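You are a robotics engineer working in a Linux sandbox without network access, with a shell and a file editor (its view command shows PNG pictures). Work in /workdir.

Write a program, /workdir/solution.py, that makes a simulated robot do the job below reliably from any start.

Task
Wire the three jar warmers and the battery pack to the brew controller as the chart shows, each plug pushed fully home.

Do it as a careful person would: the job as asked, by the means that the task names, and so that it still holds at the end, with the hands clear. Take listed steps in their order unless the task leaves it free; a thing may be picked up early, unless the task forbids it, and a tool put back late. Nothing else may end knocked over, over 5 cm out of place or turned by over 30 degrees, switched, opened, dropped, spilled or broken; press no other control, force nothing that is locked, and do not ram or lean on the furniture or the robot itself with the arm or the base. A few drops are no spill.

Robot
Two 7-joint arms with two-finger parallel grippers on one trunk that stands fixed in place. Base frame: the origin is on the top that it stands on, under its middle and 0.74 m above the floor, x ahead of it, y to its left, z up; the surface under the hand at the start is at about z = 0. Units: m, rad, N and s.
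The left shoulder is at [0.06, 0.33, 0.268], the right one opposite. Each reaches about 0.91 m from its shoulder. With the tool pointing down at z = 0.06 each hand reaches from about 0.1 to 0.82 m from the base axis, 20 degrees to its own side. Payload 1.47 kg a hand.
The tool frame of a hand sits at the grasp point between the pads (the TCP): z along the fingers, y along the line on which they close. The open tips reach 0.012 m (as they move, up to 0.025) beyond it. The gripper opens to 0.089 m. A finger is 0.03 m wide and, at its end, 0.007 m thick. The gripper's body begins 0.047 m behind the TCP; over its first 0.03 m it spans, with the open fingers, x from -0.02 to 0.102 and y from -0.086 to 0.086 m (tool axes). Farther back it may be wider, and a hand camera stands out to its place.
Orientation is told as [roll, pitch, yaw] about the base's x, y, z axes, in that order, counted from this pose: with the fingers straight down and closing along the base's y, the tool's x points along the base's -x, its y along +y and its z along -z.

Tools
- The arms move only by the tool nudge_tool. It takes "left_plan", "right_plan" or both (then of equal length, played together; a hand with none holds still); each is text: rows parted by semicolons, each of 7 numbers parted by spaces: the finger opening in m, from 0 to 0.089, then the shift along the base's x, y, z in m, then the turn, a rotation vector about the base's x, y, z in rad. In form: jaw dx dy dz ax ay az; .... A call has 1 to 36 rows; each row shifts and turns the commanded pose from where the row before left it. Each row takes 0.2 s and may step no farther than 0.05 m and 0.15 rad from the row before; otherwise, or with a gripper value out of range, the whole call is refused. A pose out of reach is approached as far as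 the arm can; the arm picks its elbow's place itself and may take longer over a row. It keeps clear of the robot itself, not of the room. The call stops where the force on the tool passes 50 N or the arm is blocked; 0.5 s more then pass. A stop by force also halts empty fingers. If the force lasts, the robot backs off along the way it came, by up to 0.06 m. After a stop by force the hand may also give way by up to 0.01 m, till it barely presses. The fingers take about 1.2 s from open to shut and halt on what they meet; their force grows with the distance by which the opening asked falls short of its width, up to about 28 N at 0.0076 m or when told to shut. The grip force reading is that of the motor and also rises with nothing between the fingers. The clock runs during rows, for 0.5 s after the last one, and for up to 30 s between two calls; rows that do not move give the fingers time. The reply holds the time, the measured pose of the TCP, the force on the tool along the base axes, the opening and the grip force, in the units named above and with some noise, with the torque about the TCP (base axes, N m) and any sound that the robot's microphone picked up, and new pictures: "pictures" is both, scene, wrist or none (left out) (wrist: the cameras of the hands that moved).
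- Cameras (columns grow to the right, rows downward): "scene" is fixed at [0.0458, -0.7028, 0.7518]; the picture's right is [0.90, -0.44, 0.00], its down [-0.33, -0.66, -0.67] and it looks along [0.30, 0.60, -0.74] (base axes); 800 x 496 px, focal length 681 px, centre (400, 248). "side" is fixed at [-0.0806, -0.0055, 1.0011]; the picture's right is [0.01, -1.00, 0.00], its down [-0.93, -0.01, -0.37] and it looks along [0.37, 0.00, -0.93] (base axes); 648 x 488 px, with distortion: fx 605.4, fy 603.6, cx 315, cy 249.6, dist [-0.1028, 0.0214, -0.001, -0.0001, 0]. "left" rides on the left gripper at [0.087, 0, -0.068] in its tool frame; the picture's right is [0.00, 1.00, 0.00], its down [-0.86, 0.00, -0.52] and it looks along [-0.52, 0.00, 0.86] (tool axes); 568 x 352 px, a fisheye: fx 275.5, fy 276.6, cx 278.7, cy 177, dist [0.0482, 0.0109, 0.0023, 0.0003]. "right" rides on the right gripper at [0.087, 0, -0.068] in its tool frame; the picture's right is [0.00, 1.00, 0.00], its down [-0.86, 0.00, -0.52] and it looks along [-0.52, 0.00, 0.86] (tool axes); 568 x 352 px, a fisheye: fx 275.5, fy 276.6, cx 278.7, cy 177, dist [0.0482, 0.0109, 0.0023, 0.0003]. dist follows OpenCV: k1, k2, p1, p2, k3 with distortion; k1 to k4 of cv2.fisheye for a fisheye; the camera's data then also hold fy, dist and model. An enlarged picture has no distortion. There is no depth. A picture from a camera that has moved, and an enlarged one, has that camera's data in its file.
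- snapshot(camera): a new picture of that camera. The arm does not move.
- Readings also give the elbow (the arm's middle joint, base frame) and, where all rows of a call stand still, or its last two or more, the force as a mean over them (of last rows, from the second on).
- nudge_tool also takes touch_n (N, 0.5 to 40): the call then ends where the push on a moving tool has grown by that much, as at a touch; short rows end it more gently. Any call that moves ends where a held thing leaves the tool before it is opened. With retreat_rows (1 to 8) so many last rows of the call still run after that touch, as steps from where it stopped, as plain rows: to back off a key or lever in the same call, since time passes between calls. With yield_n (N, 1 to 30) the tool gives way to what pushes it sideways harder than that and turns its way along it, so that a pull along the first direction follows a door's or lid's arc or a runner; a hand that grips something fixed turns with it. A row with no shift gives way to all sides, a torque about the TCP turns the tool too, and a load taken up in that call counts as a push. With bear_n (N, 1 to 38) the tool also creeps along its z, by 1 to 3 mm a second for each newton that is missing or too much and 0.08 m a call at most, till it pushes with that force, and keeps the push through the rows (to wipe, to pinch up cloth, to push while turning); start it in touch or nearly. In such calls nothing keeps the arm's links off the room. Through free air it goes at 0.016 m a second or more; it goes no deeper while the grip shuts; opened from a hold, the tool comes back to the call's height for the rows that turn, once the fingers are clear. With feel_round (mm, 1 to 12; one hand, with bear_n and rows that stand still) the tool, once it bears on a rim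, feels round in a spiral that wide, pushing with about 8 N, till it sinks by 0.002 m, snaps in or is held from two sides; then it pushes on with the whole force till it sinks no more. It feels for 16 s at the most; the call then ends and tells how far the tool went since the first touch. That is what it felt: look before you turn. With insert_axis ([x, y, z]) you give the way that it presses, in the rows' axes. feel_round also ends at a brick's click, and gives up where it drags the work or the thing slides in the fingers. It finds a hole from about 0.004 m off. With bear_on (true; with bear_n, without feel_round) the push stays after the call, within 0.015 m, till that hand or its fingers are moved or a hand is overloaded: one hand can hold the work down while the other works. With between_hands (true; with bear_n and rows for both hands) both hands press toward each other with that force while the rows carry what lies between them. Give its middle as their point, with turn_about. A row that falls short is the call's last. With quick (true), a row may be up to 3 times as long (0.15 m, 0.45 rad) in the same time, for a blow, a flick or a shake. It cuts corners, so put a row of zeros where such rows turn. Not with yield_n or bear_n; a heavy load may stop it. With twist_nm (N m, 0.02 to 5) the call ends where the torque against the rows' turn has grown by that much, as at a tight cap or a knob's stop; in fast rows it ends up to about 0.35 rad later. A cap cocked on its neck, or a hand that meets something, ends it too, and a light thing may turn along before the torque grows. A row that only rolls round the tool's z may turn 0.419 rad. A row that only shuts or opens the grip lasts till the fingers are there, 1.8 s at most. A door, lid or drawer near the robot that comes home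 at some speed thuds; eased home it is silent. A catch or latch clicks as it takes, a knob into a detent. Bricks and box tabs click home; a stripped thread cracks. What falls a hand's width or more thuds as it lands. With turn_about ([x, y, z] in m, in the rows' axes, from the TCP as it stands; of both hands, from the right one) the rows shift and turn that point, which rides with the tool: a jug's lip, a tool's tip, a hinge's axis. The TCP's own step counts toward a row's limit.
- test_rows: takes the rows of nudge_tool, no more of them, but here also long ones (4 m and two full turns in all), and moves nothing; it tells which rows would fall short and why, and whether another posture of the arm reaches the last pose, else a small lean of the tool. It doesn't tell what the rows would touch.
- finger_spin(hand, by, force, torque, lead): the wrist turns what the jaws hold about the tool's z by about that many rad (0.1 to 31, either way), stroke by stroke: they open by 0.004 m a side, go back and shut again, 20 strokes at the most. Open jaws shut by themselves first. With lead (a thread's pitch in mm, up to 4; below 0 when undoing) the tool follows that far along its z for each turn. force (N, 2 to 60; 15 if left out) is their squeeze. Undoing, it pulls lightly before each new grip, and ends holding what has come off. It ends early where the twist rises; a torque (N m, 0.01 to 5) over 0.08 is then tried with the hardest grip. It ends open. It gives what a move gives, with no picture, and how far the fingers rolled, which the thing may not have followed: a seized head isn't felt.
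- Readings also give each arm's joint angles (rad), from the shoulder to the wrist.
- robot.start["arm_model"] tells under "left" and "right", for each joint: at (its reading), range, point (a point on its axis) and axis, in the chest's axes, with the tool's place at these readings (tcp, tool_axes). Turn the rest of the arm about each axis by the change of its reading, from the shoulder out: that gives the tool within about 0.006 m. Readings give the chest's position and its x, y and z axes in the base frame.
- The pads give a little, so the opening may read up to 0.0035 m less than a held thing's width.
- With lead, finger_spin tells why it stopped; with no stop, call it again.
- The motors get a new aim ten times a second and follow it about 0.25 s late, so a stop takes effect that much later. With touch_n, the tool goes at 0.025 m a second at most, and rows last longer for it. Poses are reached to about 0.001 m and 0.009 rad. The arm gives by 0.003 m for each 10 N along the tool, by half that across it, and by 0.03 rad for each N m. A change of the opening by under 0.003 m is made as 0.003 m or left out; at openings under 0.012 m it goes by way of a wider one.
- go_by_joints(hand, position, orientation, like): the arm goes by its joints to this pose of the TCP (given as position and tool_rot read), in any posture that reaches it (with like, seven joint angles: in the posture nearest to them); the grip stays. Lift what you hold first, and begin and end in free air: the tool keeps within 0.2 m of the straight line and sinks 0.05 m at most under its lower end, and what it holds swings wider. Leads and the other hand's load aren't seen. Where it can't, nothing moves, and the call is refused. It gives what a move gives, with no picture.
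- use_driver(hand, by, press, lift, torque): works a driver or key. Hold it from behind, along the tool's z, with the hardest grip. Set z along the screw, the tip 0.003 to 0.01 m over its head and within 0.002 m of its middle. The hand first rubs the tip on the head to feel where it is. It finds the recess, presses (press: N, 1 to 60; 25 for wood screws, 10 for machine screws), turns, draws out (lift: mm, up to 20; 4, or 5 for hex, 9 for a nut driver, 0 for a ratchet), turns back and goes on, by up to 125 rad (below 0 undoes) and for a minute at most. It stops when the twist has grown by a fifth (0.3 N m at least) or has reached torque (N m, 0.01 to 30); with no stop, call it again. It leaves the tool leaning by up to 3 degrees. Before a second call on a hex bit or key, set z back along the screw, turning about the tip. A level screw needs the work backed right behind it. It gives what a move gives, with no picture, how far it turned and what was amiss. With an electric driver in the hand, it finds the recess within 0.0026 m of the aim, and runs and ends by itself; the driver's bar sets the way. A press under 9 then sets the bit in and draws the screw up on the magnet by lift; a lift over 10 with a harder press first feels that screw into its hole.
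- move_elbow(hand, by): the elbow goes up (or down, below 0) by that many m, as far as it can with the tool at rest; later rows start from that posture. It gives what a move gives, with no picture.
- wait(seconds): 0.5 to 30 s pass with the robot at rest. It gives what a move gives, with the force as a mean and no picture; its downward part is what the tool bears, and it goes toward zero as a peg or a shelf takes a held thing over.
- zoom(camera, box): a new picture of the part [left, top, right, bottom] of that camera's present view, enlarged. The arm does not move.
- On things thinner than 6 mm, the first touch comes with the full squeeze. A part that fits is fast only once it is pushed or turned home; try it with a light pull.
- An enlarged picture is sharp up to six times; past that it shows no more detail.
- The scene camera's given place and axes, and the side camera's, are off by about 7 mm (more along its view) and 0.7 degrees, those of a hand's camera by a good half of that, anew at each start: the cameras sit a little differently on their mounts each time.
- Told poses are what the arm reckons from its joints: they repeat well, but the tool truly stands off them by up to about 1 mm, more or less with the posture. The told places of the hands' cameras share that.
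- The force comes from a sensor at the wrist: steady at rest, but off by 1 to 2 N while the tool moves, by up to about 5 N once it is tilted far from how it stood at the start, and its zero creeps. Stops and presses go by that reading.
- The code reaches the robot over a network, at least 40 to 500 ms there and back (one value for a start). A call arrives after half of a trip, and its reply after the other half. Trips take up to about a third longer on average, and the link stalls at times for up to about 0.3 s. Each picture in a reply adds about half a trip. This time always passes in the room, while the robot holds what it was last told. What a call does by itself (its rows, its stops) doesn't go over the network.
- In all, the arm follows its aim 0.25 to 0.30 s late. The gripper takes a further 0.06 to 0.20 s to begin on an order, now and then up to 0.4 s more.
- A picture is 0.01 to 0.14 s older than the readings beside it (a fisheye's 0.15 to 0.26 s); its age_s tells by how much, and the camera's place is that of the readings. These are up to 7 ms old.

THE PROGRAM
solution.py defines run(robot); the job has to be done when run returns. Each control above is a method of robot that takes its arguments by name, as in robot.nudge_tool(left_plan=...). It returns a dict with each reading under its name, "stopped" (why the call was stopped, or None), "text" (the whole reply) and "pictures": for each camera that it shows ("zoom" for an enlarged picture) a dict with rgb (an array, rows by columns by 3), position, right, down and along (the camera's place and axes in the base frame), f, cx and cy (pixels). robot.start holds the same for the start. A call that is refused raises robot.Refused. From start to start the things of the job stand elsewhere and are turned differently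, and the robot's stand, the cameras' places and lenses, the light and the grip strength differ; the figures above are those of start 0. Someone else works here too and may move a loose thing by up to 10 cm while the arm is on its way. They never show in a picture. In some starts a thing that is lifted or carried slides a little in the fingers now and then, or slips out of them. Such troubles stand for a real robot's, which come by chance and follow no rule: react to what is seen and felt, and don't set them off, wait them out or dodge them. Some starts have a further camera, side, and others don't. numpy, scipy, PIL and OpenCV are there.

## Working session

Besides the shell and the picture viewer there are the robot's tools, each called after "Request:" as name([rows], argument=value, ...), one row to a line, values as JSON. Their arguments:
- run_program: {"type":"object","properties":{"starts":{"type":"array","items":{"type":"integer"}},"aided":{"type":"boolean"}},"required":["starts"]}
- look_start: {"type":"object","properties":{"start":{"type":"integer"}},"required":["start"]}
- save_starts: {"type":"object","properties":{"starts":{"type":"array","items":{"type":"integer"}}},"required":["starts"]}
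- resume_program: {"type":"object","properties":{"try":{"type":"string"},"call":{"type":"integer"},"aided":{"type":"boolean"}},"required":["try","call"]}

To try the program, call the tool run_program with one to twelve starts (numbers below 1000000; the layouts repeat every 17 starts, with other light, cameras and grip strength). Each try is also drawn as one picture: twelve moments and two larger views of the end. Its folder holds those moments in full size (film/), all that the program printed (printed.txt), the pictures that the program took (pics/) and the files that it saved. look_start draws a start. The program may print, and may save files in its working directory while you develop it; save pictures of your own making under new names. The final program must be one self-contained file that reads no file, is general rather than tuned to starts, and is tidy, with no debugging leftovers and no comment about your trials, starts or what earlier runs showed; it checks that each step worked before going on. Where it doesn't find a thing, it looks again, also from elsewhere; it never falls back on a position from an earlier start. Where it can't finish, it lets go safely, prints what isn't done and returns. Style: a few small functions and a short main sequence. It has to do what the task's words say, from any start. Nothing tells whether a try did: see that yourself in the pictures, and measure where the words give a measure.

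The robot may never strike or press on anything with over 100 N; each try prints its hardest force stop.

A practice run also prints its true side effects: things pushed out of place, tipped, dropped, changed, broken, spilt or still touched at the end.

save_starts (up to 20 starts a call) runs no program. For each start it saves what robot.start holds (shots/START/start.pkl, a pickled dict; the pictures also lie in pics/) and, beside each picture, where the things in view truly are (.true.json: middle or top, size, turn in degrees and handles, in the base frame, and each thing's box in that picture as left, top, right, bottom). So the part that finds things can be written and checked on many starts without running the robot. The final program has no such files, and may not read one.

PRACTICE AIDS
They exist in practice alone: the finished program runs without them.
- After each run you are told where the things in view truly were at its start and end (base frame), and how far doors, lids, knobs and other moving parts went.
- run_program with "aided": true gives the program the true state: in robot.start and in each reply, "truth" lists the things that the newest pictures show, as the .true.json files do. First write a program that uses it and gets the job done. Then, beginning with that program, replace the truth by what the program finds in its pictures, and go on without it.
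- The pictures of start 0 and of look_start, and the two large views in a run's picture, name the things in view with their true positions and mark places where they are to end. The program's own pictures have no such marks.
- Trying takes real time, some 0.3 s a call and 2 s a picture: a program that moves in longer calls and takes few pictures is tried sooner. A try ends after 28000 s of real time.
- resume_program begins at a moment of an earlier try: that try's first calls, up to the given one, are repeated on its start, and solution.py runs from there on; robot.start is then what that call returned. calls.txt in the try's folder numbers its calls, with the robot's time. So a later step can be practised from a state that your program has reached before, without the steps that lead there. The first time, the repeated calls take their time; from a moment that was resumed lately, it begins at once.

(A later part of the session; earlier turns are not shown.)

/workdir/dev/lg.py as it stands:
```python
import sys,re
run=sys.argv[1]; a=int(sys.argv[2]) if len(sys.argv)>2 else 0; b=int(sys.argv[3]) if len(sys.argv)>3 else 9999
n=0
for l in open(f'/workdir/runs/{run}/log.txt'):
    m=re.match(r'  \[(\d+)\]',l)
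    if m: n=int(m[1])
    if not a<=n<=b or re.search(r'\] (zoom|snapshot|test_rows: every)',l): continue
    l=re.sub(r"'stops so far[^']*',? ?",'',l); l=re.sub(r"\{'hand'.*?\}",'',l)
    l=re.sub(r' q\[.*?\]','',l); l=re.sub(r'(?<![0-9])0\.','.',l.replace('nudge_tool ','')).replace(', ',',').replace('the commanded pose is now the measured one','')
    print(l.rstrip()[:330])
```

Request:
run_program(starts=[144,145,146,147,150,152,153,156,157,158,159,160], aided=true)

```text
start 144: the program ran to its end; ended at 2382 s after 1245 calls; force stops 0; side effects: none; picture: runs/037_start144/film.png
truly, at the start (base frame, m): red lead middle [0.274, 0.256, 0.003]; red plug middle [0.232, 0.166, 0.007], turned 167.0 degrees; red plug middle [0.271, 0.157, 0.007], turned 167.0 degrees; red lead middle [0.455, -0.371, 0.003]; red plug middle [0.432, -0.274, 0.007], turned -178.0 degrees; red plug middle [0.472, -0.273, 0.007], turned -178.0 degrees; red lead middle [0.444, 0.283, 0.003]; red plug middle [0.418, 0.187, 0.007], turned 177.0 degrees; red plug middle [0.458, 0.185, 0.007], turned 177.0 degrees; blue lead middle [0.554, -0.389, 0.003]; blue plug middle [0.529, -0.29, 0.007], turned -177.0 degrees; blue plug middle [0.569, -0.288, 0.007], turned -177.0 degrees; blue lead middle [0.375, 0.279, 0.003]; blue plug middle [0.342, 0.184, 0.007], turned 172.0 degrees; blue plug middle [0.382, 0.178, 0.007], turned 172.0 degrees; blue lead middle [0.509, 0.266, 0.003]
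truly, at the end (base frame, m): red lead middle [0.37, 0.075, 0.131]; red plug middle [0.319, 0.022, 0.046], turned 90.0 degrees; red plug middle [0.415, 0.09, 0.042], turned -1.0 degrees; red lead middle [0.402, -0.05, 0.104]; red plug middle [0.415, -0.145, 0.042], turned 0.0 degrees; red plug middle [0.319, -0.01, 0.046], turned -90.0 degrees; red lead middle [0.406, 0.038, 0.099]; red plug middle [0.319, 0.054, 0.046], turned -1.0 degrees; red plug middle [0.415, -0.028, 0.042], turned 91.0 degrees; blue lead middle [0.374, -0.107, 0.087]; blue plug middle [0.319, -0.048, 0.044], turned -93.0 degrees; blue plug middle [0.415, -0.072, 0.04], turned 1.0 degrees; blue lead middle [0.391, 0.276, 0.003]; blue plug middle [0.368, 0.178, 0.007], turned 173.0 degrees; blue plug middle [0.382, 0.178, 0.007], turned 167.0 degrees; blue lead middle [0.383, -0.11, 0.096]

start 145: the program ran to its end; ended at 2055 s after 1135 calls; force stops 0; side effects: none; picture: runs/037_start145/film.png
truly, at the start (base frame, m): red lead middle [0.104, 0.169, 0.003]; red plug middle [0.052, 0.084, 0.007], turned 161.0 degrees; red plug middle [0.09, 0.07, 0.007], turned 161.0 degrees; red lead middle [0.35, -0.366, 0.003]; red plug middle [0.331, -0.269, 0.007], turned -180.0 degrees; red plug middle [0.371, -0.269, 0.007], turned 180.0 degrees; red lead middle [0.343, 0.262, 0.003]; red plug middle [0.317, 0.166, 0.007], turned 177.0 degrees; red plug middle [0.356, 0.164, 0.007], turned 176.0 degrees; blue lead middle [0.423, -0.367, 0.003]; blue plug middle [0.403, -0.267, 0.007], turned -180.0 degrees; blue plug middle [0.443, -0.267, 0.007], turned 180.0 degrees; blue lead middle [0.193, 0.247, 0.003]; blue plug middle [0.21, 0.147, 0.007], turned -159.0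 degrees; blue plug middle [0.247, 0.161, 0.007], turned -160.0 degrees; blue lead middle [0.429, 0.263, 0.003]
truly, at the end (base frame, m): red lead middle [0.395, 0.018, 0.035]; red plug middle [0.3, 0.025, 0.035], turned -106.0 degrees; red plug middle [0.324, -0.016, 0.083], turned -71.0 degrees; red lead middle [0.304, -0.048, 0.084]; red plug middle [0.315, -0.146, 0.042], turned 1.0 degrees; red plug middle [0.219, -0.01, 0.046], turned -116.0 degrees; red lead middle [0.31, 0.023, 0.055]; red plug middle [0.22, 0.054, 0.046], turned -12.0 degrees; red plug middle [0.315, -0.028, 0.042], turned 90.0 degrees; blue lead middle [0.287, -0.044, 0.116]; blue plug middle [0.315, 0.046, 0.04], turned -86.0 degrees; blue plug middle [0.219, -0.08, 0.044], turned 0.0 degrees; blue lead middle [0.288, -0.111, 0.102]; blue plug middle [0.315, -0.19, 0.04], turned 89.0 degrees; blue plug middle [0.219, -0.112, 0.044], turned -10.0 degrees; blue lead middle [0.288, -0.078, 0.124]

start 146: the program ran to its end; ended at 2098 s after 1104 calls; force stops 0; side effects: none; picture: runs/037_start146/film.png
truly, at the start (base frame, m): red lead middle [0.168, 0.178, 0.003]; red plug middle [0.151, 0.08, 0.007], turned -178.0 degrees; red plug middle [0.191, 0.081, 0.007], turned -178.0 degrees; red lead middle [0.4, -0.366, 0.003]; red plug middle [0.381, -0.269, 0.007], turned -180.0 degrees; red plug middle [0.421, -0.269, 0.007], turned 180.0 degrees; red lead middle [0.389, 0.266, 0.003]; red plug middle [0.368, 0.169, 0.007], turned -180.0 degrees; red plug middle [0.408, 0.169, 0.007], turned 180.0 degrees; blue lead middle [0.476, -0.389, 0.003]; blue plug middle [0.46, -0.288, 0.007], turned 178.0 degrees; blue plug middle [0.5, -0.289, 0.007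], turned 178.0 degrees; blue lead middle [0.256, 0.254, 0.003]; blue plug middle [0.208, 0.164, 0.007], turned 163.0 degrees; blue plug middle [0.246, 0.153, 0.007], turned 163.0 degrees; blue lead middle [0.459, 0.266, 0.003]
truly, at the end (base frame, m): red lead middle [0.337, -0.044, 0.088]; red plug middle [0.365, -0.146, 0.042], turned 90.0 degrees; red plug middle [0.269, -0.01, 0.046], turned 0.0 degrees; red lead middle [0.342, 0.048, 0.128]; red plug middle [0.269, 0.022, 0.046], turned 0.0 degrees; red plug middle [0.365, 0.09, 0.042], turned -91.0 degrees; red lead middle [0.358, 0.039, 0.096]; red plug middle [0.269, 0.054, 0.046], turned -1.0 degrees; red plug middle [0.365, -0.028, 0.042], turned 91.0 degrees; blue lead middle [0.328, -0.103, 0.074]; blue plug middle [0.269, -0.048, 0.044], turned -92.0 degrees; blue plug middle [0.365, -0.072, 0.04], turned 2.0 degrees; blue lead middle [0.382, -0.001, 0.075]; blue plug middle [0.308, -0.034, 0.016], turned -80.0 degrees; blue plug middle [0.311, -0.001, 0.01], turned -67.0 degrees; blue lead middle [0.333, -0.109, 0.096]

start 147: the program ran to its end; ended at 2321 s after 985 calls; force stops 0; side effects: none; picture: runs/037_start147/film.png
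truly, at the start (base frame, m): red lead middle [0.305, 0.248, 0.014]; red plug middle [0.261, 0.16, 0.007], turned -119.0 degrees; red plug middle [0.291, 0.153, 0.007], turned 84.0 degrees; red lead middle [0.447, -0.401, 0.003]; red plug middle [0.431, -0.302, 0.007], turned 179.0 degrees; red plug middle [0.47, -0.305, 0.007], turned 176.0 degrees; red lead middle [0.439, 0.216, 0.003]; red plug middle [0.418, 0.119, 0.007], turned -180.0 degrees; red plug middle [0.458, 0.119, 0.007], turned 180.0 degrees; blue lead middle [0.522, -0.439, 0.003]; blue plug middle [0.519, -0.337, 0.007], turned 172.0 degrees; blue plug middle [0.554, -0.343, 0.007], turned 173.0 degrees; blue lead middle [0.367, 0.216, 0.003]; blue plug middle [0.347, 0.117, 0.007], turned 180.0 degrees; blue plug middle [0.387, 0.117, 0.007], turned -180.0 degrees; blue lead middle [0.509, 0.216, 0.003]
truly, at the end (base frame, m): red lead middle [0.391, -0.014, 0.121]; red plug middle [0.319, -0.028, 0.046], turned 0.0 degrees; red plug middle [0.415, 0.04, 0.042], turned 91.0 degrees; red lead middle [0.401, -0.101, 0.108]; red plug middle [0.415, -0.196, 0.042], turned 0.0 degrees; red plug middle [0.319, -0.06, 0.046], turned -90.0 degrees; red lead middle [0.413, -0.022, 0.077]; red plug middle [0.32, 0.005, 0.046], turned 1.0 degrees; red plug middle [0.415, -0.078, 0.042], turned 91.0 degrees; blue lead middle [0.4, -0.085, 0.111]; blue plug middle [0.415, -0.004, 0.04], turned -105.0 degrees; blue plug middle [0.319, -0.13, 0.044], turned 0.0 degrees; blue lead middle [0.397, -0.077, 0.11]; blue plug middle [0.319, -0.098, 0.044], turned -1.0 degrees; blue plug middle [0.415, -0.122, 0.04], turned 92.0 degrees; blue lead middle [0.391, -0.163, 0.106]

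start 150: the program ran to its end; ended at 2410 s after 1073 calls; force stops 0; side effects: none; picture: runs/037_start150/film.png
truly, at the start (base frame, m): red lead middle [0.054, 0.172, 0.003]; red plug middle [0.093, 0.081, 0.007], turned -145.0 degrees; red plug middle [0.126, 0.104, 0.007], turned -145.0 degrees; red lead middle [0.351, -0.466, 0.003]; red plug middle [0.331, -0.369, 0.007], turned -180.0 degrees; red plug middle [0.371, -0.369, 0.007], turned -180.0 degrees; red lead middle [0.345, 0.159, 0.003]; red plug middle [0.32, 0.063, 0.007], turned 177.0 degrees; red plug middle [0.359, 0.061, 0.007], turned 177.0 degrees; blue lead middle [0.479, -0.484, 0.003]; blue plug middle [0.437, -0.391, 0.007], turned -167.0 degrees; blue plug middle [0.476, -0.382, 0.007], turned -167.0 degrees; blue lead middle [0.225, 0.182, 0.003]; blue plug middle [0.242, 0.082, 0.007], turned -159.0 degrees; blue plug middle [0.28, 0.096, 0.007], turned -159.0 degrees; blue lead middle [0.398, 0.226, 0.003]
truly, at the end (base frame, m): red lead middle [0.291, -0.073, 0.123]; red plug middle [0.315, -0.01, 0.042], turned 0.0 degrees; red plug middle [0.22, -0.078, 0.046], turned 90.0 degrees; red lead middle [0.283, -0.092, 0.115]; red plug middle [0.219, -0.045, 0.046], turned -82.0 degrees; red plug middle [0.315, -0.128, 0.043], turned 2.0 degrees; red lead middle [0.296, -0.158, 0.093]; red plug middle [0.219, -0.11, 0.046], turned 169.0 degrees; red plug middle [0.315, -0.246, 0.042], turned 76.0 degrees; blue lead middle [0.293, -0.239, 0.126]; blue plug middle [0.315, -0.29, 0.04], turned -20.0 degrees; blue plug middle [0.219, -0.212, 0.044], turned -135.0 degrees; blue lead middle [0.282, -0.17, 0.129]; blue plug middle [0.219, -0.148, 0.044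], turned -23.0 degrees; blue plug middle [0.315, -0.172, 0.04], turned 95.0 degrees; blue lead middle [0.284, -0.13, 0.13]

start 152: the program ran to its end; ended at 2162 s after 1130 calls; force stops 0; side effects: none; picture: runs/037_start152/film.png
truly, at the start (base frame, m): red lead middle [0.183, 0.256, 0.003]; red plug middle [0.155, 0.16, 0.007], turned 176.0 degrees; red plug middle [0.195, 0.157, 0.007], turned 176.0 degrees; red lead middle [0.401, -0.366, 0.003]; red plug middle [0.381, -0.269, 0.007], turned -180.0 degrees; red plug middle [0.421, -0.269, 0.007], turned -180.0 degrees; red lead middle [0.388, 0.266, 0.003]; red plug middle [0.368, 0.169, 0.007], turned -180.0 degrees; red plug middle [0.408, 0.169, 0.007], turned 180.0 degrees; blue lead middle [0.473, -0.366, 0.003]; blue plug middle [0.453, -0.266, 0.007], turned -180.0 degrees; blue plug middle [0.493, -0.266, 0.007], turned -180.0 degrees; blue lead middle [0.275, 0.321, 0.003]; blue plug middle [0.245, 0.224, 0.007], turned 174.0 degrees; blue plug middle [0.285, 0.22, 0.007], turned 174.0 degrees; blue lead middle [0.459, 0.299, 0.003]
truly, at the end (base frame, m): red lead middle [0.345, -0.047, 0.082]; red plug middle [0.365, -0.146, 0.042], turned 90.0 degrees; red plug middle [0.269, -0.01, 0.046], turned 0.0 degrees; red lead middle [0.301, -0.026, 0.099]; red plug middle [0.269, 0.054, 0.046], turned -91.0 degrees; red plug middle [0.365, -0.028, 0.042], turned 1.0 degrees; red lead middle [0.408, 0.007, 0.014]; red plug middle [0.311, -0.006, 0.008], turned 105.0 degrees; red plug middle [0.316, 0.013, 0.01], turned 77.0 degrees; blue lead middle [0.341, -0.046, 0.111]; blue plug middle [0.365, 0.046, 0.04], turned -85.0 degrees; blue plug middle [0.269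, -0.08, 0.044], turned 1.0 degrees; blue lead middle [0.329, -0.095, 0.116]; blue plug middle [0.269, -0.048, 0.044], turned -3.0 degrees; blue plug middle [0.365, -0.072, 0.04], turned 93.0 degrees; blue lead middle [0.339, -0.115, 0.111]

start 153: the program ran to its end; ended at 4112 s after 1917 calls; force stops 0; side effects: none; picture: runs/037_start153/film.png
truly, at the start (base frame, m): red lead middle [0.148, 0.146, 0.003]; red plug middle [0.13, 0.048, 0.007], turned -178.0 degrees; red plug middle [0.17, 0.049, 0.007], turned -178.0 degrees; red lead middle [0.401, -0.366, 0.003]; red plug middle [0.381, -0.269, 0.007], turned -180.0 degrees; red plug middle [0.421, -0.269, 0.007], turned -180.0 degrees; red lead middle [0.386, 0.287, 0.003]; red plug middle [0.369, 0.189, 0.007], turned -178.0 degrees; red plug middle [0.409, 0.191, 0.007], turned -178.0 degrees; blue lead middle [0.473, -0.366, 0.003]; blue plug middle [0.453, -0.266, 0.007], turned -180.0 degrees; blue plug middle [0.493, -0.266, 0.007], turned -180.0 degrees; blue lead middle [0.287, 0.239, 0.003]; blue plug middle [0.262, 0.141, 0.007], turned 177.0 degrees; blue plug middle [0.302, 0.139, 0.007], turned 177.0 degrees; blue lead middle [0.457, 0.285, 0.003]
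truly, at the end (base frame, m): red lead middle [0.347, -0.049, 0.096]; red plug middle [0.365, -0.146, 0.042], turned 91.0 degrees; red plug middle [0.269, -0.01, 0.046], turned -1.0 degrees; red lead middle [0.359, 0.041, 0.1]; red plug middle [0.365, 0.09, 0.042], turned 180.0 degrees; red plug middle [0.269, 0.022, 0.046], turned 180.0 degrees; red lead middle [0.359, 0.046, 0.091]; red plug middle [0.27, 0.054, 0.046], turned -1.0 degrees; red plug middle [0.365, -0.028, 0.042], turned 92.0 degrees; blue lead middle [0.345, -0.05, 0.102]; blue plug middle [0.365, 0.046, 0.04], turned -84.0 degrees; blue plug middle [0.269, -0.08, 0.044], turned 0.0 degrees; blue lead middle [0.339, -0.048, 0.13]; blue plug middle [0.269, -0.048, 0.044], turned -1.0 degrees; blue plug middle [0.365, -0.072, 0.04], turned 92.0 degrees; blue lead middle [0.342, -0.112, 0.102]

start 156: the program ran to its end; ended at 2080 s after 977 calls; force stops 0; side effects: none; picture: runs/037_start156/film.png
truly, at the start (base frame, m): red lead middle [0.08, 0.17, 0.003]; red plug middle [0.098, 0.072, 0.007], turned -158.0 degrees; red plug middle [0.135, 0.087, 0.007], turned -158.0 degrees; red lead middle [0.351, -0.366, 0.003]; red plug middle [0.331, -0.269, 0.007], turned -180.0 degrees; red plug middle [0.371, -0.269, 0.007], turned -180.0 degrees; red lead middle [0.34, 0.276, 0.003]; red plug middle [0.318, 0.179, 0.007], turned 179.0 degrees; red plug middle [0.358, 0.179, 0.007], turned 179.0 degrees; blue lead middle [0.49, -0.386, 0.003]; blue plug middle [0.423, -0.309, 0.007], turned -151.0 degrees; blue plug middle [0.458, -0.289, 0.007], turned -151.0 degrees; blue lead middle [0.25, 0.298, 0.003]; blue plug middle [0.242, 0.197, 0.007], turned -173.0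 degrees; blue plug middle [0.282, 0.202, 0.007], turned -173.0 degrees; blue lead middle [0.409, 0.266, 0.003]
truly, at the end (base frame, m): red lead middle [0.27, -0.089, 0.116]; red plug middle [0.219, -0.01, 0.046], turned 15.0 degrees; red plug middle [0.315, -0.146, 0.042], turned 91.0 degrees; red lead middle [0.289, 0.019, 0.109]; red plug middle [0.315, 0.09, 0.042], turned -89.0 degrees; red plug middle [0.219, 0.022, 0.046], turned 30.0 degrees; red lead middle [0.308, 0.016, 0.086]; red plug middle [0.219, 0.054, 0.046], turned -10.0 degrees; red plug middle [0.315, -0.028, 0.042], turned 92.0 degrees; blue lead middle [0.299, -0.037, 0.099]; blue plug middle [0.315, 0.046, 0.04], turned -85.0 degrees; blue plug middle [0.219, -0.08, 0.044], turned 3.0 degrees; blue lead middle [0.279, -0.017, 0.067]; blue plug middle [0.219, -0.048, 0.044], turned 9.0 degrees; blue plug middle [0.315, -0.072, 0.04], turned -92.0 degrees; blue lead middle [0.289, -0.115, 0.111]

start 157: the program crashed; ended at 4501 s after 2180 calls; force stops 0; side effects: blue lead3 b is still touched; picture: runs/037_start157/film.png
truly, at the start (base frame, m): red lead middle [0.116, 0.128, 0.003]; red plug middle [0.079, 0.036, 0.007], turned 171.0 degrees; red plug middle [0.119, 0.029, 0.007], turned 170.0 degrees; red lead middle [0.351, -0.366, 0.003]; red plug middle [0.331, -0.269, 0.007], turned -180.0 degrees; red plug middle [0.371, -0.269, 0.007], turned -180.0 degrees; red lead middle [0.338, 0.266, 0.003]; red plug middle [0.318, 0.169, 0.007], turned -180.0 degrees; red plug middle [0.358, 0.169, 0.007], turned 180.0 degrees; blue lead middle [0.45, -0.393, 0.003]; blue plug middle [0.411, -0.299, 0.007], turned -169.0 degrees; blue plug middle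 [0.451, -0.291, 0.007], turned -169.0 degrees; blue lead middle [0.229, 0.245, 0.003]; blue plug middle [0.197, 0.148, 0.007], turned 173.0 degrees; blue plug middle [0.237, 0.143, 0.007], turned 173.0 degrees; blue lead middle [0.404, 0.271, 0.003]
truly, at the end (base frame, m): red lead middle [0.116, 0.128, 0.003]; red plug middle [0.079, 0.036, 0.007], turned 171.0 degrees; red plug middle [0.119, 0.029, 0.007], turned 170.0 degrees; red lead middle [0.305, -0.047, 0.09]; red plug middle [0.315, -0.145, 0.042], turned -1.0 degrees; red plug middle [0.219, -0.01, 0.046], turned -116.0 degrees; red lead middle [0.292, 0.025, 0.068]; red plug middle [0.219, 0.054, 0.046], turned 168.0 degrees; red plug middle [0.315, -0.028, 0.042], turned 90.0 degrees; blue lead middle [0.328, 0.024, 0.436]; blue plug middle [0.339, 0.03, 0.288], turned 149.0 degrees; blue plug middle [0.365, 0.01, 0.584], turned -163.0 degrees; blue lead middle [0.29, -0.113, 0.104]; blue plug middle [0.315, -0.19, 0.04], turned 89.0 degrees; blue plug middle [0.219, -0.112, 0.044], turned -10.0 degrees; blue lead middle [0.291, -0.061, 0.131]
Traceback (most recent call last):
  File "solution.py", line 1526, in run
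    raise RuntimeError(err)
RuntimeError: SystemError('dev time limit')

start 158: the program ran to its end; ended at 2387 s after 1116 calls; force stops 0; side effects: none; picture: runs/037_start158/film.png
truly, at the start (base frame, m): red lead middle [0.202, 0.25, 0.003]; red plug middle [0.137, 0.173, 0.007], turned 150.0 degrees; red plug middle [0.173, 0.156, 0.007], turned 153.0 degrees; red lead middle [0.403, -0.379, 0.003]; red plug middle [0.381, -0.281, 0.007], turned -176.0 degrees; red plug middle [0.418, -0.282, 0.007], turned -176.0 degrees; red lead middle [0.388, 0.261, 0.003]; red plug middle [0.367, 0.164, 0.007], turned 180.0 degrees; red plug middle [0.407, 0.164, 0.007], turned 180.0 degrees; blue lead middle [0.463, -0.377, 0.003]; blue plug middle [0.459, -0.277, 0.007], turned 172.0 degrees; blue plug middle [0.498, -0.278, 0.007], turned 170.0 degrees; blue lead middle [0.285, 0.253, 0.003]; blue plug middle [0.273, 0.153, 0.007], turned -176.0 degrees; blue plug middle [0.312, 0.154, 0.007], turned -173.0 degrees; blue lead middle [0.459, 0.266, 0.003]
truly, at the end (base frame, m): red lead middle [0.347, 0.013, 0.102]; red plug middle [0.365, 0.09, 0.042], turned 0.0 degrees; red plug middle [0.27, 0.022, 0.046], turned 90.0 degrees; red lead middle [0.354, -0.047, 0.086]; red plug middle [0.365, -0.146, 0.042], turned 0.0 degrees; red plug middle [0.269, -0.01, 0.046], turned -90.0 degrees; red lead middle [0.362, 0.024, 0.059]; red plug middle [0.27, 0.054, 0.046], turned 0.0 degrees; red plug middle [0.365, -0.028, 0.042], turned 91.0 degrees; blue lead middle [0.347, -0.049, 0.099]; blue plug middle [0.365, 0.046, 0.04], turned -85.0 degrees; blue plug middle [0.269, -0.08, 0.044], turned 0.0 degrees; blue lead middle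 [0.34, -0.049, 0.13]; blue plug middle [0.269, -0.048, 0.044], turned -1.0 degrees; blue plug middle [0.365, -0.072, 0.04], turned 91.0 degrees; blue lead middle [0.349, -0.118, 0.091]

start 159: the program crashed; ended at 4502 s after 2167 calls; force stops 0; side effects: white lead6 b is still touched; white lead6 is still touched; picture: runs/037_start159/film.png
truly, at the start (base frame, m): red lead middle [0.201, 0.271, 0.003]; red plug middle [0.177, 0.174, 0.007], turned 178.0 degrees; red plug middle [0.217, 0.173, 0.007], turned 178.0 degrees; red lead middle [0.4, -0.316, 0.003]; red plug middle [0.381, -0.219, 0.007], turned -180.0 degrees; red plug middle [0.421, -0.219, 0.007], turned 180.0 degrees; red lead middle [0.389, 0.316, 0.003]; red plug middle [0.368, 0.219, 0.007], turned -180.0 degrees; red plug middle [0.408, 0.219, 0.007], turned 180.0 degrees; blue lead middle [0.479, -0.344, 0.003]; blue plug middle [0.478, -0.242, 0.007], turned 169.0 degrees; blue plug middle [0.518, -0.249, 0.007], turned 169.0 degrees; blue lead middle [0.291, 0.343, 0.003]; blue plug middle [0.281, 0.242, 0.007], turned -175.0 degrees; blue plug middle [0.321, 0.246, 0.007], turned -175.0 degrees; blue lead middle [0.459, 0.316, 0.003]
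truly, at the end (base frame, m): red lead middle [0.345, -0.016, 0.084]; red plug middle [0.365, -0.096, 0.042], turned -179.0 degrees; red plug middle [0.269, 0.04, 0.046], turned -91.0 degrees; red lead middle [0.336, 0.063, 0.1]; red plug middle [0.365, 0.14, 0.042], turned -91.0 degrees; red plug middle [0.269, 0.072, 0.046], turned 0.0 degrees; red lead middle [0.361, 0.082, 0.088]; red plug middle [0.269, 0.104, 0.046], turned 0.0 degrees; red plug middle [0.365, 0.022, 0.042], turned 91.0 degrees; blue lead middle [0.344, 0.002, 0.102]; blue plug middle [0.365, 0.096, 0.04], turned -86.0 degrees; blue plug middle [0.269, -0.03, 0.044], turned 0.0 degrees; blue lead middle [0.32, -0.057, 0.098]; blue plug middle [0.269, 0.002, 0.044], turned -5.0 degrees; blue plug middle [0.365, -0.022, 0.04], turned 95.0 degrees; blue lead middle [0.34, -0.062, 0.101]
Traceback (most recent call last):
  File "solution.py", line 1526, in run
    raise RuntimeError(err)
RuntimeError: SystemError('dev time limit')

start 160: the program ran to its end; ended at 2636 s after 1227 calls; force stops 0; side effects: none; picture: runs/037_start160/film.png
truly, at the start (base frame, m): red lead middle [0.167, 0.127, 0.004]; red plug middle [0.099, 0.056, 0.007], turned 146.0 degrees; red plug middle [0.132, 0.033, 0.007], turned 146.0 degrees; red lead middle [0.35, -0.366, 0.003]; red plug middle [0.331, -0.269, 0.007], turned -180.0 degrees; red plug middle [0.371, -0.269, 0.007], turned 180.0 degrees; red lead middle [0.337, 0.255, 0.003]; red plug middle [0.318, 0.157, 0.007], turned -179.0 degrees; red plug middle [0.358, 0.157, 0.007], turned -179.0 degrees; blue lead middle [0.451, -0.389, 0.003]; blue plug middle [0.427, -0.29, 0.007], turned -178.0 degrees; blue plug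 middle [0.467, -0.289, 0.007], turned -178.0 degrees; blue lead middle [0.201, 0.244, 0.003]; blue plug middle [0.178, 0.146, 0.007], turned 178.0 degrees; blue plug middle [0.218, 0.144, 0.007], turned 178.0 degrees; blue lead middle [0.409, 0.266, 0.003]
truly, at the end (base frame, m): red lead middle [0.29, 0.028, 0.119]; red plug middle [0.219, 0.022, 0.046], turned -14.0 degrees; red plug middle [0.315, 0.09, 0.042], turned 91.0 degrees; red lead middle [0.261, -0.103, 0.102]; red plug middle [0.219, -0.01, 0.046], turned -121.0 degrees; red plug middle [0.315, -0.146, 0.042], turned 1.0 degrees; red lead middle [0.439, 0.262, 0.017]; red plug middle [0.347, 0.289, 0.007], turned -154.0 degrees; red plug middle [0.346, 0.264, 0.008], turned 26.0 degrees; blue lead middle [0.277, -0.101, 0.101]; blue plug middle [0.219, -0.048, 0.044], turned -84.0 degrees; blue plug middle [0.315, -0.072, 0.04], turned 4.0 degrees; blue lead middle [0.287, -0.118, 0.115]; blue plug middle [0.315, -0.19, 0.04], turned 90.0 degrees; blue plug middle [0.219, -0.112, 0.044], turned -10.0 degrees; blue lead middle [0.262, 0.006, 0.105]
```

```bash
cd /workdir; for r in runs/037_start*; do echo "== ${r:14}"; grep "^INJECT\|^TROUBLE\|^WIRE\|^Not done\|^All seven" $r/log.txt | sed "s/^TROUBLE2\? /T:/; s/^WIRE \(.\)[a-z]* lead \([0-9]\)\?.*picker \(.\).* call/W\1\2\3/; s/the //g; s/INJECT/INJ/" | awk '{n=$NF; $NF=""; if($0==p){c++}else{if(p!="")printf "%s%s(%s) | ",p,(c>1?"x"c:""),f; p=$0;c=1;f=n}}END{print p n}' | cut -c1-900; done
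```

```text
== 144
INJ (1, 'pick', 8, 'upper') left (38) | T:a plug slipped out of left hand (42) | Wr1l (62) | Wb1r (181) | Wr3r (325) | Wb3l (465) | T:no blue lead was found within reach x2(578) | Wr2l (626) | Wpr (770) | T:no blue lead was found within reach x10(1026) | Not done: blue lead 2
== 145
Wr1l (38) | Wb1l (149) | Wr3r (268) | Wb3l (403) | Wb2r (524) | T:a lead lay close to shoulder and was moved out (671) | Wr2l (685) | INJ (6, 'sight_plug', 1, 'upper') left (686) | T:a plug slipped out of left hand (690) | T:lead has to be taken up anew (691) | T:no red lead was found within reach x2(707) | Wpr (755) | T:no red lead was found within reach x10(916) | Not done: red lead 2
== 146
Wr1l (38) | Wb1l (152) | INJ (2, 'sight_plug', 5, 'upper') left (160) | T:a plug slipped out of left hand (164) | T:lead has to be taken up anew (165) | Wb1r (191) | Wr3l (327) | Wb3l (444) | T:no blue lead was found within reach x2(561) | Wr2r (609) | Wpr (724) | T:no blue lead was found within reach x10(885) | Not done: blue lead 2
== 147
Wr1l (38) | Wb1l (158) | Wr3r (279) | Wb3l (422) | Wb2r (545) | Wr2l (685) | Wpr (824) | All seven leads are plugged in.
== 150
INJ (1, 'pick', 8, 'upper') left (38) | T:a plug slipped out of left hand (42) | Wr1r (62) | Wpr (203) | Wb1l (336) | Wr3l (457) | INJ (4, 'carry', 1, 'upper') right (496) | T:a plug slipped out of right hand (500) | Wb3r (629) | Wb2l (776) | Wr2l (938) | All seven leads are plugged in.
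== 152
Wr1l (38) | INJ (1, 'sight_plug', 5, 'upper') left (46) | T:a plug slipped out of left hand (50) | T:lead has to be taken up anew (51) | Wr1r (77) | Wb1l (219) | Wr3l (337) | Wb3l (449) | Wb2r (566) | T:no red lead was found within reach x2(700) | Wpr (748) | T:no red lead was found within reach x10(911) | Not done: red lead 2
== 153
Wr1l (38) | INJ (1, 'catch', 3, 'lower') right (53) | Wb1l (159) | Wr3r (276) | INJ (3, 'carry', 1, 'upper') right (337) | T:a plug slipped out of right hand (341) | T:right hand fell short of its goal (None) (364) | T:cord has caught on a hand x3(390) | T:lead has to be taken up anew (399) | Wr3l (427) | Wb3l (542) | Wb2r (661) | Wr2l (799) | T:cord has caught on a hand x5(819) | T:lead has to be taken up anew (836) | T:fingers met something on way down (861) | Wr2l (882) | T:hanging plug is not seen clearly or is turned away x5(927) | T:lead has to be taken up anew (1136) | T:left hand missed a red plug (1162) | Wr2l (1183) | T:hanging plug is not seen clearly or is turned away (1228) | Wpr (1387) | INJ (7, 'change_places', 1, 'upper') right (1408) | T:a plug slipped out of right hand (1412) | T:hanging plug is not seen clearly or is turned away x4(1509) | T:lead has to be taken up ane
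== 156
Wr1l (38) | Wb1l (155) | INJ (2, 'change_places', 3, 'upper') left (174) | T:a plug slipped out of left hand (178) | Wb2r (282) | Wr2r (416) | INJ (4, 'change_places', 3, 'lower') left (435) | T:a plug slipped out of left hand (439) | T:left hand fell short of its goal (None) (555) | Wr3l (576) | Wb3l (696) | Wpr (818) | All seven leads are plugged in.
== 157
Wr1l (38) | INJ (1, 'slip_out', 1, 'upper') right (104) | T:a plug slipped out of right hand (108) | Wb1l (256) | Wr3r (374) | Wb3l (537) | Wb2r (656) | INJ (5, 'slip_out', 1, 'upper') left (755) | T:a plug slipped out of left hand (759) | T:cord has caught on a hand x4(807) | T:lead has to be taken up anew (820) | T:right hand missed a blue plug (850) | Wb2r (876) | T:a plug would not go home (1034) | T:hanging plug is not seen clearly or is turned away x4(1100) | T:lead has to be taken up anew (1263) | Wb2r (1295) | T:left hand missed a blue plug (1322) | T:hanging plug is not seen clearly or is turned away x4(1378) | T:lead has to be taken up anew (1541) | Wb2r (1573) | T:left hand missed a blue plug x5(1600) | T:lead has to be taken up anew (1757) | T:right hand missed a blue plug (1790) | Wb2r (1817) | T:hanging plug is not seen clearly or is turned away x5(1863) | T:lead has to be 
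== 158
Wr1l (38) | Wb1l (154) | INJ (2, 'carry', 2, 'lower') left (194) | T:a plug slipped out of left hand (198) | Wr3r (302) | Wb3l (440) | INJ (4, 'carry', 2, 'upper') right (480) | T:a plug slipped out of right hand (484) | T:cord has caught on a hand x4(515) | T:lead has to be taken up anew (532) | Wb3l (560) | Wb2r (680) | Wr2l (815) | Wpr (954) | All seven leads are plugged in.
== 159
Wr1l (38) | Wb1l (155) | Wr3l (270) | INJ (3, 'carry', 4, 'upper') right (344) | T:a plug slipped out of right hand (348) | Wb3l (481) | Wb2r (597) | Wr2r (789) | Wpr (906) | INJ (7, 'slip_out', 1, 'upper') right (1024) | T:a plug slipped out of right hand x2(1028) | T:right hand missed a white plug x3(1191) | T:lead has to be taken up anew (1275) | Wpl (1303) | T:hanging plug is not seen clearly or is turned away x5(1364) | T:lead has to be taken up anew (1637) | Wpl (1665) | T:hanging plug is not seen clearly or is turned away x5(1726) | T:lead has to be taken up anew (1999) | Wpl (2027) | T:hanging plug is not seen clearly or is turned away 2156
== 160
T:fingers met something on way down (35) | Wb1r (56) | INJ (2, 'pick', 8, 'upper') left (195) | T:a plug slipped out of left hand (199) | Wr3r (219) | INJ (3, 'pick', 7, 'upper') left (357) | T:a plug slipped out of left hand (361) | Wb3l (382) | Wb2l (502) | Wr2l (664) | T:no red lead was found within reach (804) | T:left hand missed a red plug (834) | INJ none (6, 'pick', 8, ('upper')) | Wpr (855) | T:left hand missed a red plug (1019) | T:lead has moved x3(1040) | T:no red lead was found within reach (1101) | T:lead has moved x2(1128) | T:left hand missed a red plug (1164) | T:fingers met something on way down (1189) | T:no red lead was found within reach (1206) | Not done: red lead 1
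```

```bash
cd /workdir/dev; grep -h "^CATCH\|^ANGLES" ../runs/037_start157/log.txt | tail -n +24 | paste - - | sed 's/CATCH//; s/call//; s/front//; s/way//; s/truth//; s/ANGLES//; s/  */ /g; s/0\././g' | cut -c1-170 | awk 'NR%3==1' | head -30; echo; grep -h "^CATCH\|^ANGLES" ../runs/037_start159/log.txt | paste - - | grep white | sed 's/CATCH//; s/call//; s/front//; s/way//; s/truth//; s/ANGLES//; s/  */ /g; s/0\././g' | cut -c1-170 | awk 'NR<10||NR%4==1' | head -24; cat pics.py
```

```text
 [-.3644 -.7404 .546 ]	 left blue 668 fit 1.00 [ .3395 -.0004 .2269] [ .0703 .0314 -.997 ] ([-.5, -.2, -2.9], (1.0, 4))
 [ .5314 -.4237 .186 ]	 left blue 888 fit .33 [ .3708 -.0015 .2481] [ .3832 -.08 -.9202] ([-2.4, 5.4, 9.0], (-58.0, 72))
 [ .3702 -.7907 -1.1294]	 left blue 1067 fit .46 [ .2972 -.0634 .1679] [ .3571 -.186 -.9153] ([-73.2, -51.2, -136.7], (-1.0, 0))
 [-.3071 -.8286 1.098 ]	 left blue 1100 fit .13 [ .2825 -.0623 .179 ] [ .1271 -.0524 -.9905] ([-61.8, -5.4, -148.9], (-1.0, 0))
 [ .092 -.7795 .7189]	 left blue 1143 fit .00 [ .2755 -.0501 .154 ] [ .1702 -.0198 -.9852] ([-54.1, -62.2, -123.8], (-1.0, 0))
 [-.2233 -1.1137 .1071]	 left blue 1186 fit .24 [ .3102 -.0645 .1721] [ .4034 -.1761 -.8979] ([-85.6, -5.0, -14.7], (-1.0, 0))
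 [-.1417 -1.0623 .1539]	 left blue 1229 fit .03 [ .2876 -.0147 .1718] [ .4019 -.4539 -.7952] ([-63.0, -103.6, -138.9], (-1.0, 0))
 [-.1386 -.97 .26 ]	 left blue 1262 fit .04 [ .2956 -.0633 .186 ] [ .5861 .0057 -.8102] ([-68.4, -48.6, -153.4], (-1.0, 0))
 [-1.3796 -.6196 1.352 ]	 left blue 1345 fit .37 [.2997 .0095 .166 ] [ .3267 .1446 -.934 ] ([71.8, 26.6, 121.0], (-144.0, 63))
 [-.7243 -.9924 .6508]	 left blue 1378 fit .12 [ .2733 -.0393 .165 ] [ .0178 -.0859 -.9961] ([-54.1, -73.9, -135.0], (-1.0, 0))
 [-.7014 -1.0693 .4563]	 left blue 1421 fit .38 [ .3985 -.0252 .284 ] [ .3975 -.3447 -.8504] ([-15.9, -.6, 3.1], (161.0, 63))
 [-1.036 -.1442 2.2809]	 left blue 1464 fit .40 [ .3933 -.0276 .2877] [ .443 -.403 -.8008] ([-1.1, .9, 1.1], (161.0, 63))
 [-.2315 -.6229 -.0953]	 left blue 1507 fit .04 [.2735 .0027 .1989] [ .2692 -.1035 -.9575] ([95.3, 27.9, 87.6], (-144.0, 63))
 [-.6525 -.3189 .6468]	 left blue 1540 fit .15 [ .2869 -.0199 .1768] [ .5065 .211 -.8361] ([86.2, 56.9, 111.5], (-145.0, 63))
 [-1.7172 -1.1458 1.3748]	 left blue 1624 fit 1.00 [.381 .0381 .2879] [ .8011 .1845 -.5693] ([2.2, .5, -1.9], (-65.0, 54))
 [-1.6892 -1.1597 2.2362]	 left blue 1674 fit .96 [ .3876 -.0331 .2782] [ .6461 -.5207 -.558 ] ([.4, -2.1, -1.0], (-122.0, 54))
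 [-1.6658 -1.1038 1.3398]	 left blue 1741 fit 1.00 [.3802 .0394 .2863] [ .7973 .1834 -.5751] ([2.9, .2, -2.3], (-66.0, 54))
 [ .3534 -.9634 .2992]	 left blue 1841 fit .94 [.3668 .0449 .2955] [ .767 -.3119 -.5607] ([.9, -.3, -.4], (-108.0, 54))
 [-.1965 -1.2084 .3083]	 left blue 1884 fit .33 [.2985 .0352 .2941] [-.1399 .2741 -.9515] ([-12.5, 2.7, 1.5], (-14.0, 54))
 [-1.6985 -1.2366 1.4312]	 left blue 1917 fit .67 [.2928 .0397 .3013] [ .5859 .4297 -.6871] ([2.4, -.7, -1.9], (-14.0, 54))
 [-1.6782 -1.1074 1.667 ]	 left blue 1960 fit .83 [.3665 .046 .2932] [ .7899 -.2371 -.5656] ([1.5, -.4, -.1], (-104.0, 54))
 [ 1.1725 -1.2542 -1.2047]	 left blue 2003 fit .93 [.3676 .0461 .294 ] [ .7845 -.2812 -.5527] ([1.4, -1.0, -.7], (-105.0, 54))
 [-.2136 -1.3946 -.4279]	 left blue 2046 fit .63 [.2955 .0415 .2978] [ .6469 .2829 -.7082] ([1.6, -2.6, -1.7], (-11.0, 54))
 [-.2197 -.9242 -.3918]	 left blue 2079 fit .87 [.2924 .0442 .2995] [ .3535 .7391 -.5734] ([.5, 2.1, -1.5], (-11.0, 54))
 [-.885 -.7012 1.6446]	 left blue 2146 fit .62 [ .3247 -.0681 .1597] [ .2863 -.0564 -.9565] ([19.3, 97.4, 115.0], (149.0, 52))

 left white 922 fit .91 [.3225 .0062 .2351] [ .0713 .0395 -.9967] None	 [ .0521 -.8025 .0099]
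 right white 948 fit .83 [ .3678 -.0133 .2525] [ .3251 -.0654 -.9434] None	 [ .3434 -.9858 -1.0567]
 left white 975 fit .87 [.3665 .0136 .2513] [ .4743 .0109 -.8803] None	 [-.683 -.7852 1.7268]
 left white 990 fit .84 [ .3579 -.0308 .2506] [ .2634 -.3634 -.8936] None	 [-.6414 -.7827 .7427]
 right white 1065 fit .76 [ .3424 -.0334 .26 ] [-.3308 -.4093 -.8503] None	 [-.7681 -.7833 -.4995]
 left white 1091 fit .90 [.3487 .0415 .2717] [-.075 .4277 -.9008] None	 [ .542 -.5865 -.3104]
 right white 1171 fit .75 [ .3381 -.051 .3014] [ .7862 .1752 -.5926] None	 [ .3371 .154 -2.6114]
 right white 1186 fit .71 [ .3792 -.0066 .2891] [-.0166 .8332 -.5527] None	 [ 2.4907 -1.3947 -.9783]
 right white 1213 fit .83 [ .3378 -.0512 .3016] [ .8022 .1826 -.5684] None	 [ .4498 .144 -2.5131]
 right white 1319 fit .27 [ .2424 -.0719 .2583] [-.2433 .0967 -.9651] None	 [ .3147 -.6273 .6993]
 right white 1387 fit .28 [ .2616 -.0228 .2077] [ .58 -.1589 -.7989] None	 [-.2277 -1.3688 .016 ]
 right white 1455 fit .05 [ .2665 -.0076 .168 ] [ .1149 -.457 -.882 ] None	 [-.5365 -1.1104 -.3833]
 right white 1523 fit .00 [ .2948 -.0566 .2195] [ .3421 .6187 -.7072] None	 [ 1.2463 -1.1849 -.5489]
 right white 1591 fit .00 [ .2584 -.0595 .2384] [-.3032 .139 -.9427] None	 [ .4348 -.6595 .7955]
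 right white 1681 fit .18 [ .2644 -.0752 .2951] [ .74 .2616 -.6196] None	 [ .1272 .165 -2.6811]
 right white 1749 fit .24 [.2761 .0292 .1507] [ .5144 .1226 -.8488] None	 [-.3884 -1.2535 .797 ]
 right white 1817 fit .24 [ .2502 -.0846 .2624] [-.1833 -.5381 -.8227] None	 [-.8651 -.898 -.2622]
 right white 1885 fit .27 [ .265 -.0816 .2576] [ .5051 -.1025 -.8569] None	 [ .5008 -1.204 -.9674]
 right white 1953 fit .05 [ .2838 -.0688 .2203] [ .5771 .1675 -.7993] None	 [ .6184 -1.3138 -.5198]
 right white 2043 fit .25 [ .2595 -.0638 .2564] [ .1896 .2707 -.9438] None	 [ .1344 -1.0567 .6528]
 right white 2111 fit .01 [ .2866 -.0065 .2296] [ .6608 -.2313 -.714 ] None	 [-.1604 -1.5047 -.1658]
# python dev/pics.py cols height RUN:call ...
import sys,re,glob,cv2,numpy as np
cols,H=int(sys.argv[1]),int(sys.argv[2]); ims=[]
for a in sys.argv[3:]:
    run,n=a.split(':'); d=f'/workdir/runs/{run}'
    calls=[int(m[1]) for l in open(d+'/log.txt') if (m:=re.match(r'  \[(\d+)\] (zoom|snapshot)',l))]
    files=sorted((f for f in glob.glob(d+'/pics/*') if f.endswith(('.png','.jpg')) and not f.split('/')[-1].startswith('000')),key=lambda f:int(f.split('/')[-1].split('_')[0]))
    k=max(i for i,c in enumerate(calls) if c<=int(n)); im=cv2.imread(files[k]); im=cv2.resize(im,(im.shape[1]*H//im.shape[0],H),interpolation=cv2.INTER_AREA)
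    cv2.putText(im,f'{run[-2:]}:{calls[k]}',(4,18),0,0.6,(0,255,255),2); ims.append(im)
rows=[np.hstack(ims[i:i+cols]) for i in range(0,len(ims),cols)]; W=max(r.shape[1] for r in rows)
cv2.imwrite('/workdir/dev/v/m.jpg',np.vstack([np.pad(r,((0,0),(0,W-r.shape[1]),(0,0))) for r in rows]))
```

```bash
cd /workdir/dev; grep -n "caught on a hand" ../runs/037_start15[378]/log.txt | awk -F'[ :]' '{print substr($1,17,3), $NF}' | tr '\n' ';'; python pics.py 3 330 037_start153:365 037_start153:391 037_start153:820 037_start157:808 037_start158:516 037_start159:1192; python lg.py 037_start153 799 821 | cut -c1-210
```

```text
t15 390;t15 394;t15 398;t15 819;t15 823;t15 827;t15 831;t15 835;t15 807;t15 811;t15 815;t15 819;t15 515;t15 522;t15 529;t15 531;  [799] t=1714.8 L p[.3385,.1984,.5] r[.005,.452,-1.279] f[.1,-.8,.2] m[.05,.0,.01] w.0127/27.5
WIRE red lead 2 [('right',0,0),('left',0,0)] picker left call 799
  [800] t=1722.6 L p[.332,.0323,.6174] r[-.002,.886,2.496] f[2.1,.4,-.7] m[-.08,.13,-.17] w.0133/28.6
  [801] t=1727.6 L p[.3297,-.0285,.6609] r[-.009,1.046,1.562] f[3.0,2.1,-.7] m[-.21,.2,-.38] w.0133/27.7
  [802] t=1735.6 R p[.27,-.0409,.3422] r[.004,-.419,.595] f[-.4,-.9,-1.4] m[.15,-.11,.02] w.0887/.0
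  [803] t=1736.7 R p[.2701,-.041,.3423] r[.004,-.419,.595] f[-.4,-.9,-1.4] m[.16,-.11,.02] w.0887/.0
  [805] t=1739.8 R p[.2589,.0141,.3431] r[-.002,-.419,-.197] f[-.4,-.9,-1.6] m[.09,-.13,.05] w.0887/.0
  [807] t=1742.6 L p[.3295,-.0284,.5896] r[.007,1.051,1.576] f[2.9,2.0,-.4] m[-.18,.19,-.36] w.0127/28.2
  [808] t=1748.2 L p[.3296,-.0284,.5898] r[.007,1.051,1.574] f[2.9,2.1,-.6] m[-.21,.2,-.38] w.0127/27.7
  [809] t=1749.0 R p[.2583,.015,.3418] r[-.002,-.419,-.197] f[-.3,-.6,-1.1] m[.05,-.09,.03] w.0887/.0
  [811] t=1752.2 R p[.2694,-.0418,.3424] r[-.002,-.424,.597] f[-.1,-.8,-1.4] m[.13,-.07,.02] w.0887/.2
CATCH right red call 812 fit .73 front [ .2942 -.0369  .2396] way [-.1574 -.1997 -.9671] truth ([-2.4,-5.9,8.9],(111.0,17))
ANGLES [-.2035 -.5317  .2694]
  [813] t=1755.6 R p[.2488,-.0418,.2736] r[-.197,-.525,.269] f[-.5,-.7,-.8] m[.06,-.12,.05] w.0453/.0
  [814] t=1757.4 R p[.2861,-.0331,.274] r[-.206,-.534,.27] f[-.4,-1.0,-1.7] m[.09,-.17,.06] w.0453/.0
  [815] t=1759.0 R p[.286,-.0331,.274] r[-.206,-.534,.27] f[-.2,-.9,-1.5] m[.07,-.13,.05] w.0133/27.4
GRIP caught right red call 816 width .0133 truth ([-5.8,.2,6.3],(99.0,17))
  [817] t=1761.7 L p[.3287,-.034,.5957] r[.005,1.051,1.574] f[2.7,2.1,-.9] m[-.25,.18,-.33] w.0127/27.9 R p[.3171,.0006,.2816] r[.004,-.731,.0] f[.0,-.8,-1.5] m[.07,-.14,.06] w.0127/27.9 {'touch_n': 12}
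  [818] t=1766.1 L p[.2929,.0392,.5452] r[-.001,.622,.785] f[1.8,.1,-.7] m[-.2,.21,-.03] w.0127/28.3 R p[.2994,-.0774,.3246] r[-.004,-.269,.0] f[-.4,-.1,-.9] m[.01,-.07,.03] w.0127/27.9 {'touch_n': 12}
  [819] t=1769.8 L p[.2793,.0737,.4926] r[-.011,.389,.339] f[2.2,-3.9,.4] m[-.16,.18,-.1] w.0133/28.1 R p[.2891,-.0891,.3735] r[-.051,-.016,.028] f[-.9,3.5,-2.5] m[-.44,-.08,.16] w.0127/28.5 {'touch_n': 12} ["s
TROUBLE the cord has caught on a hand 819
  [821] t=1777.0 L p[.3312,-.0339,.5963] r[.016,1.049,1.59] f[2.3,2.2,-.8] m[-.25,.15,-.28] w.0133/28.3 R p[.3179,-.0006,.2838] r[.021,-.726,-.01] f[-.2,-.7,-1.1] m[.06,-.11,.05] w.0127/27.7 {'touch_n': 12}
```

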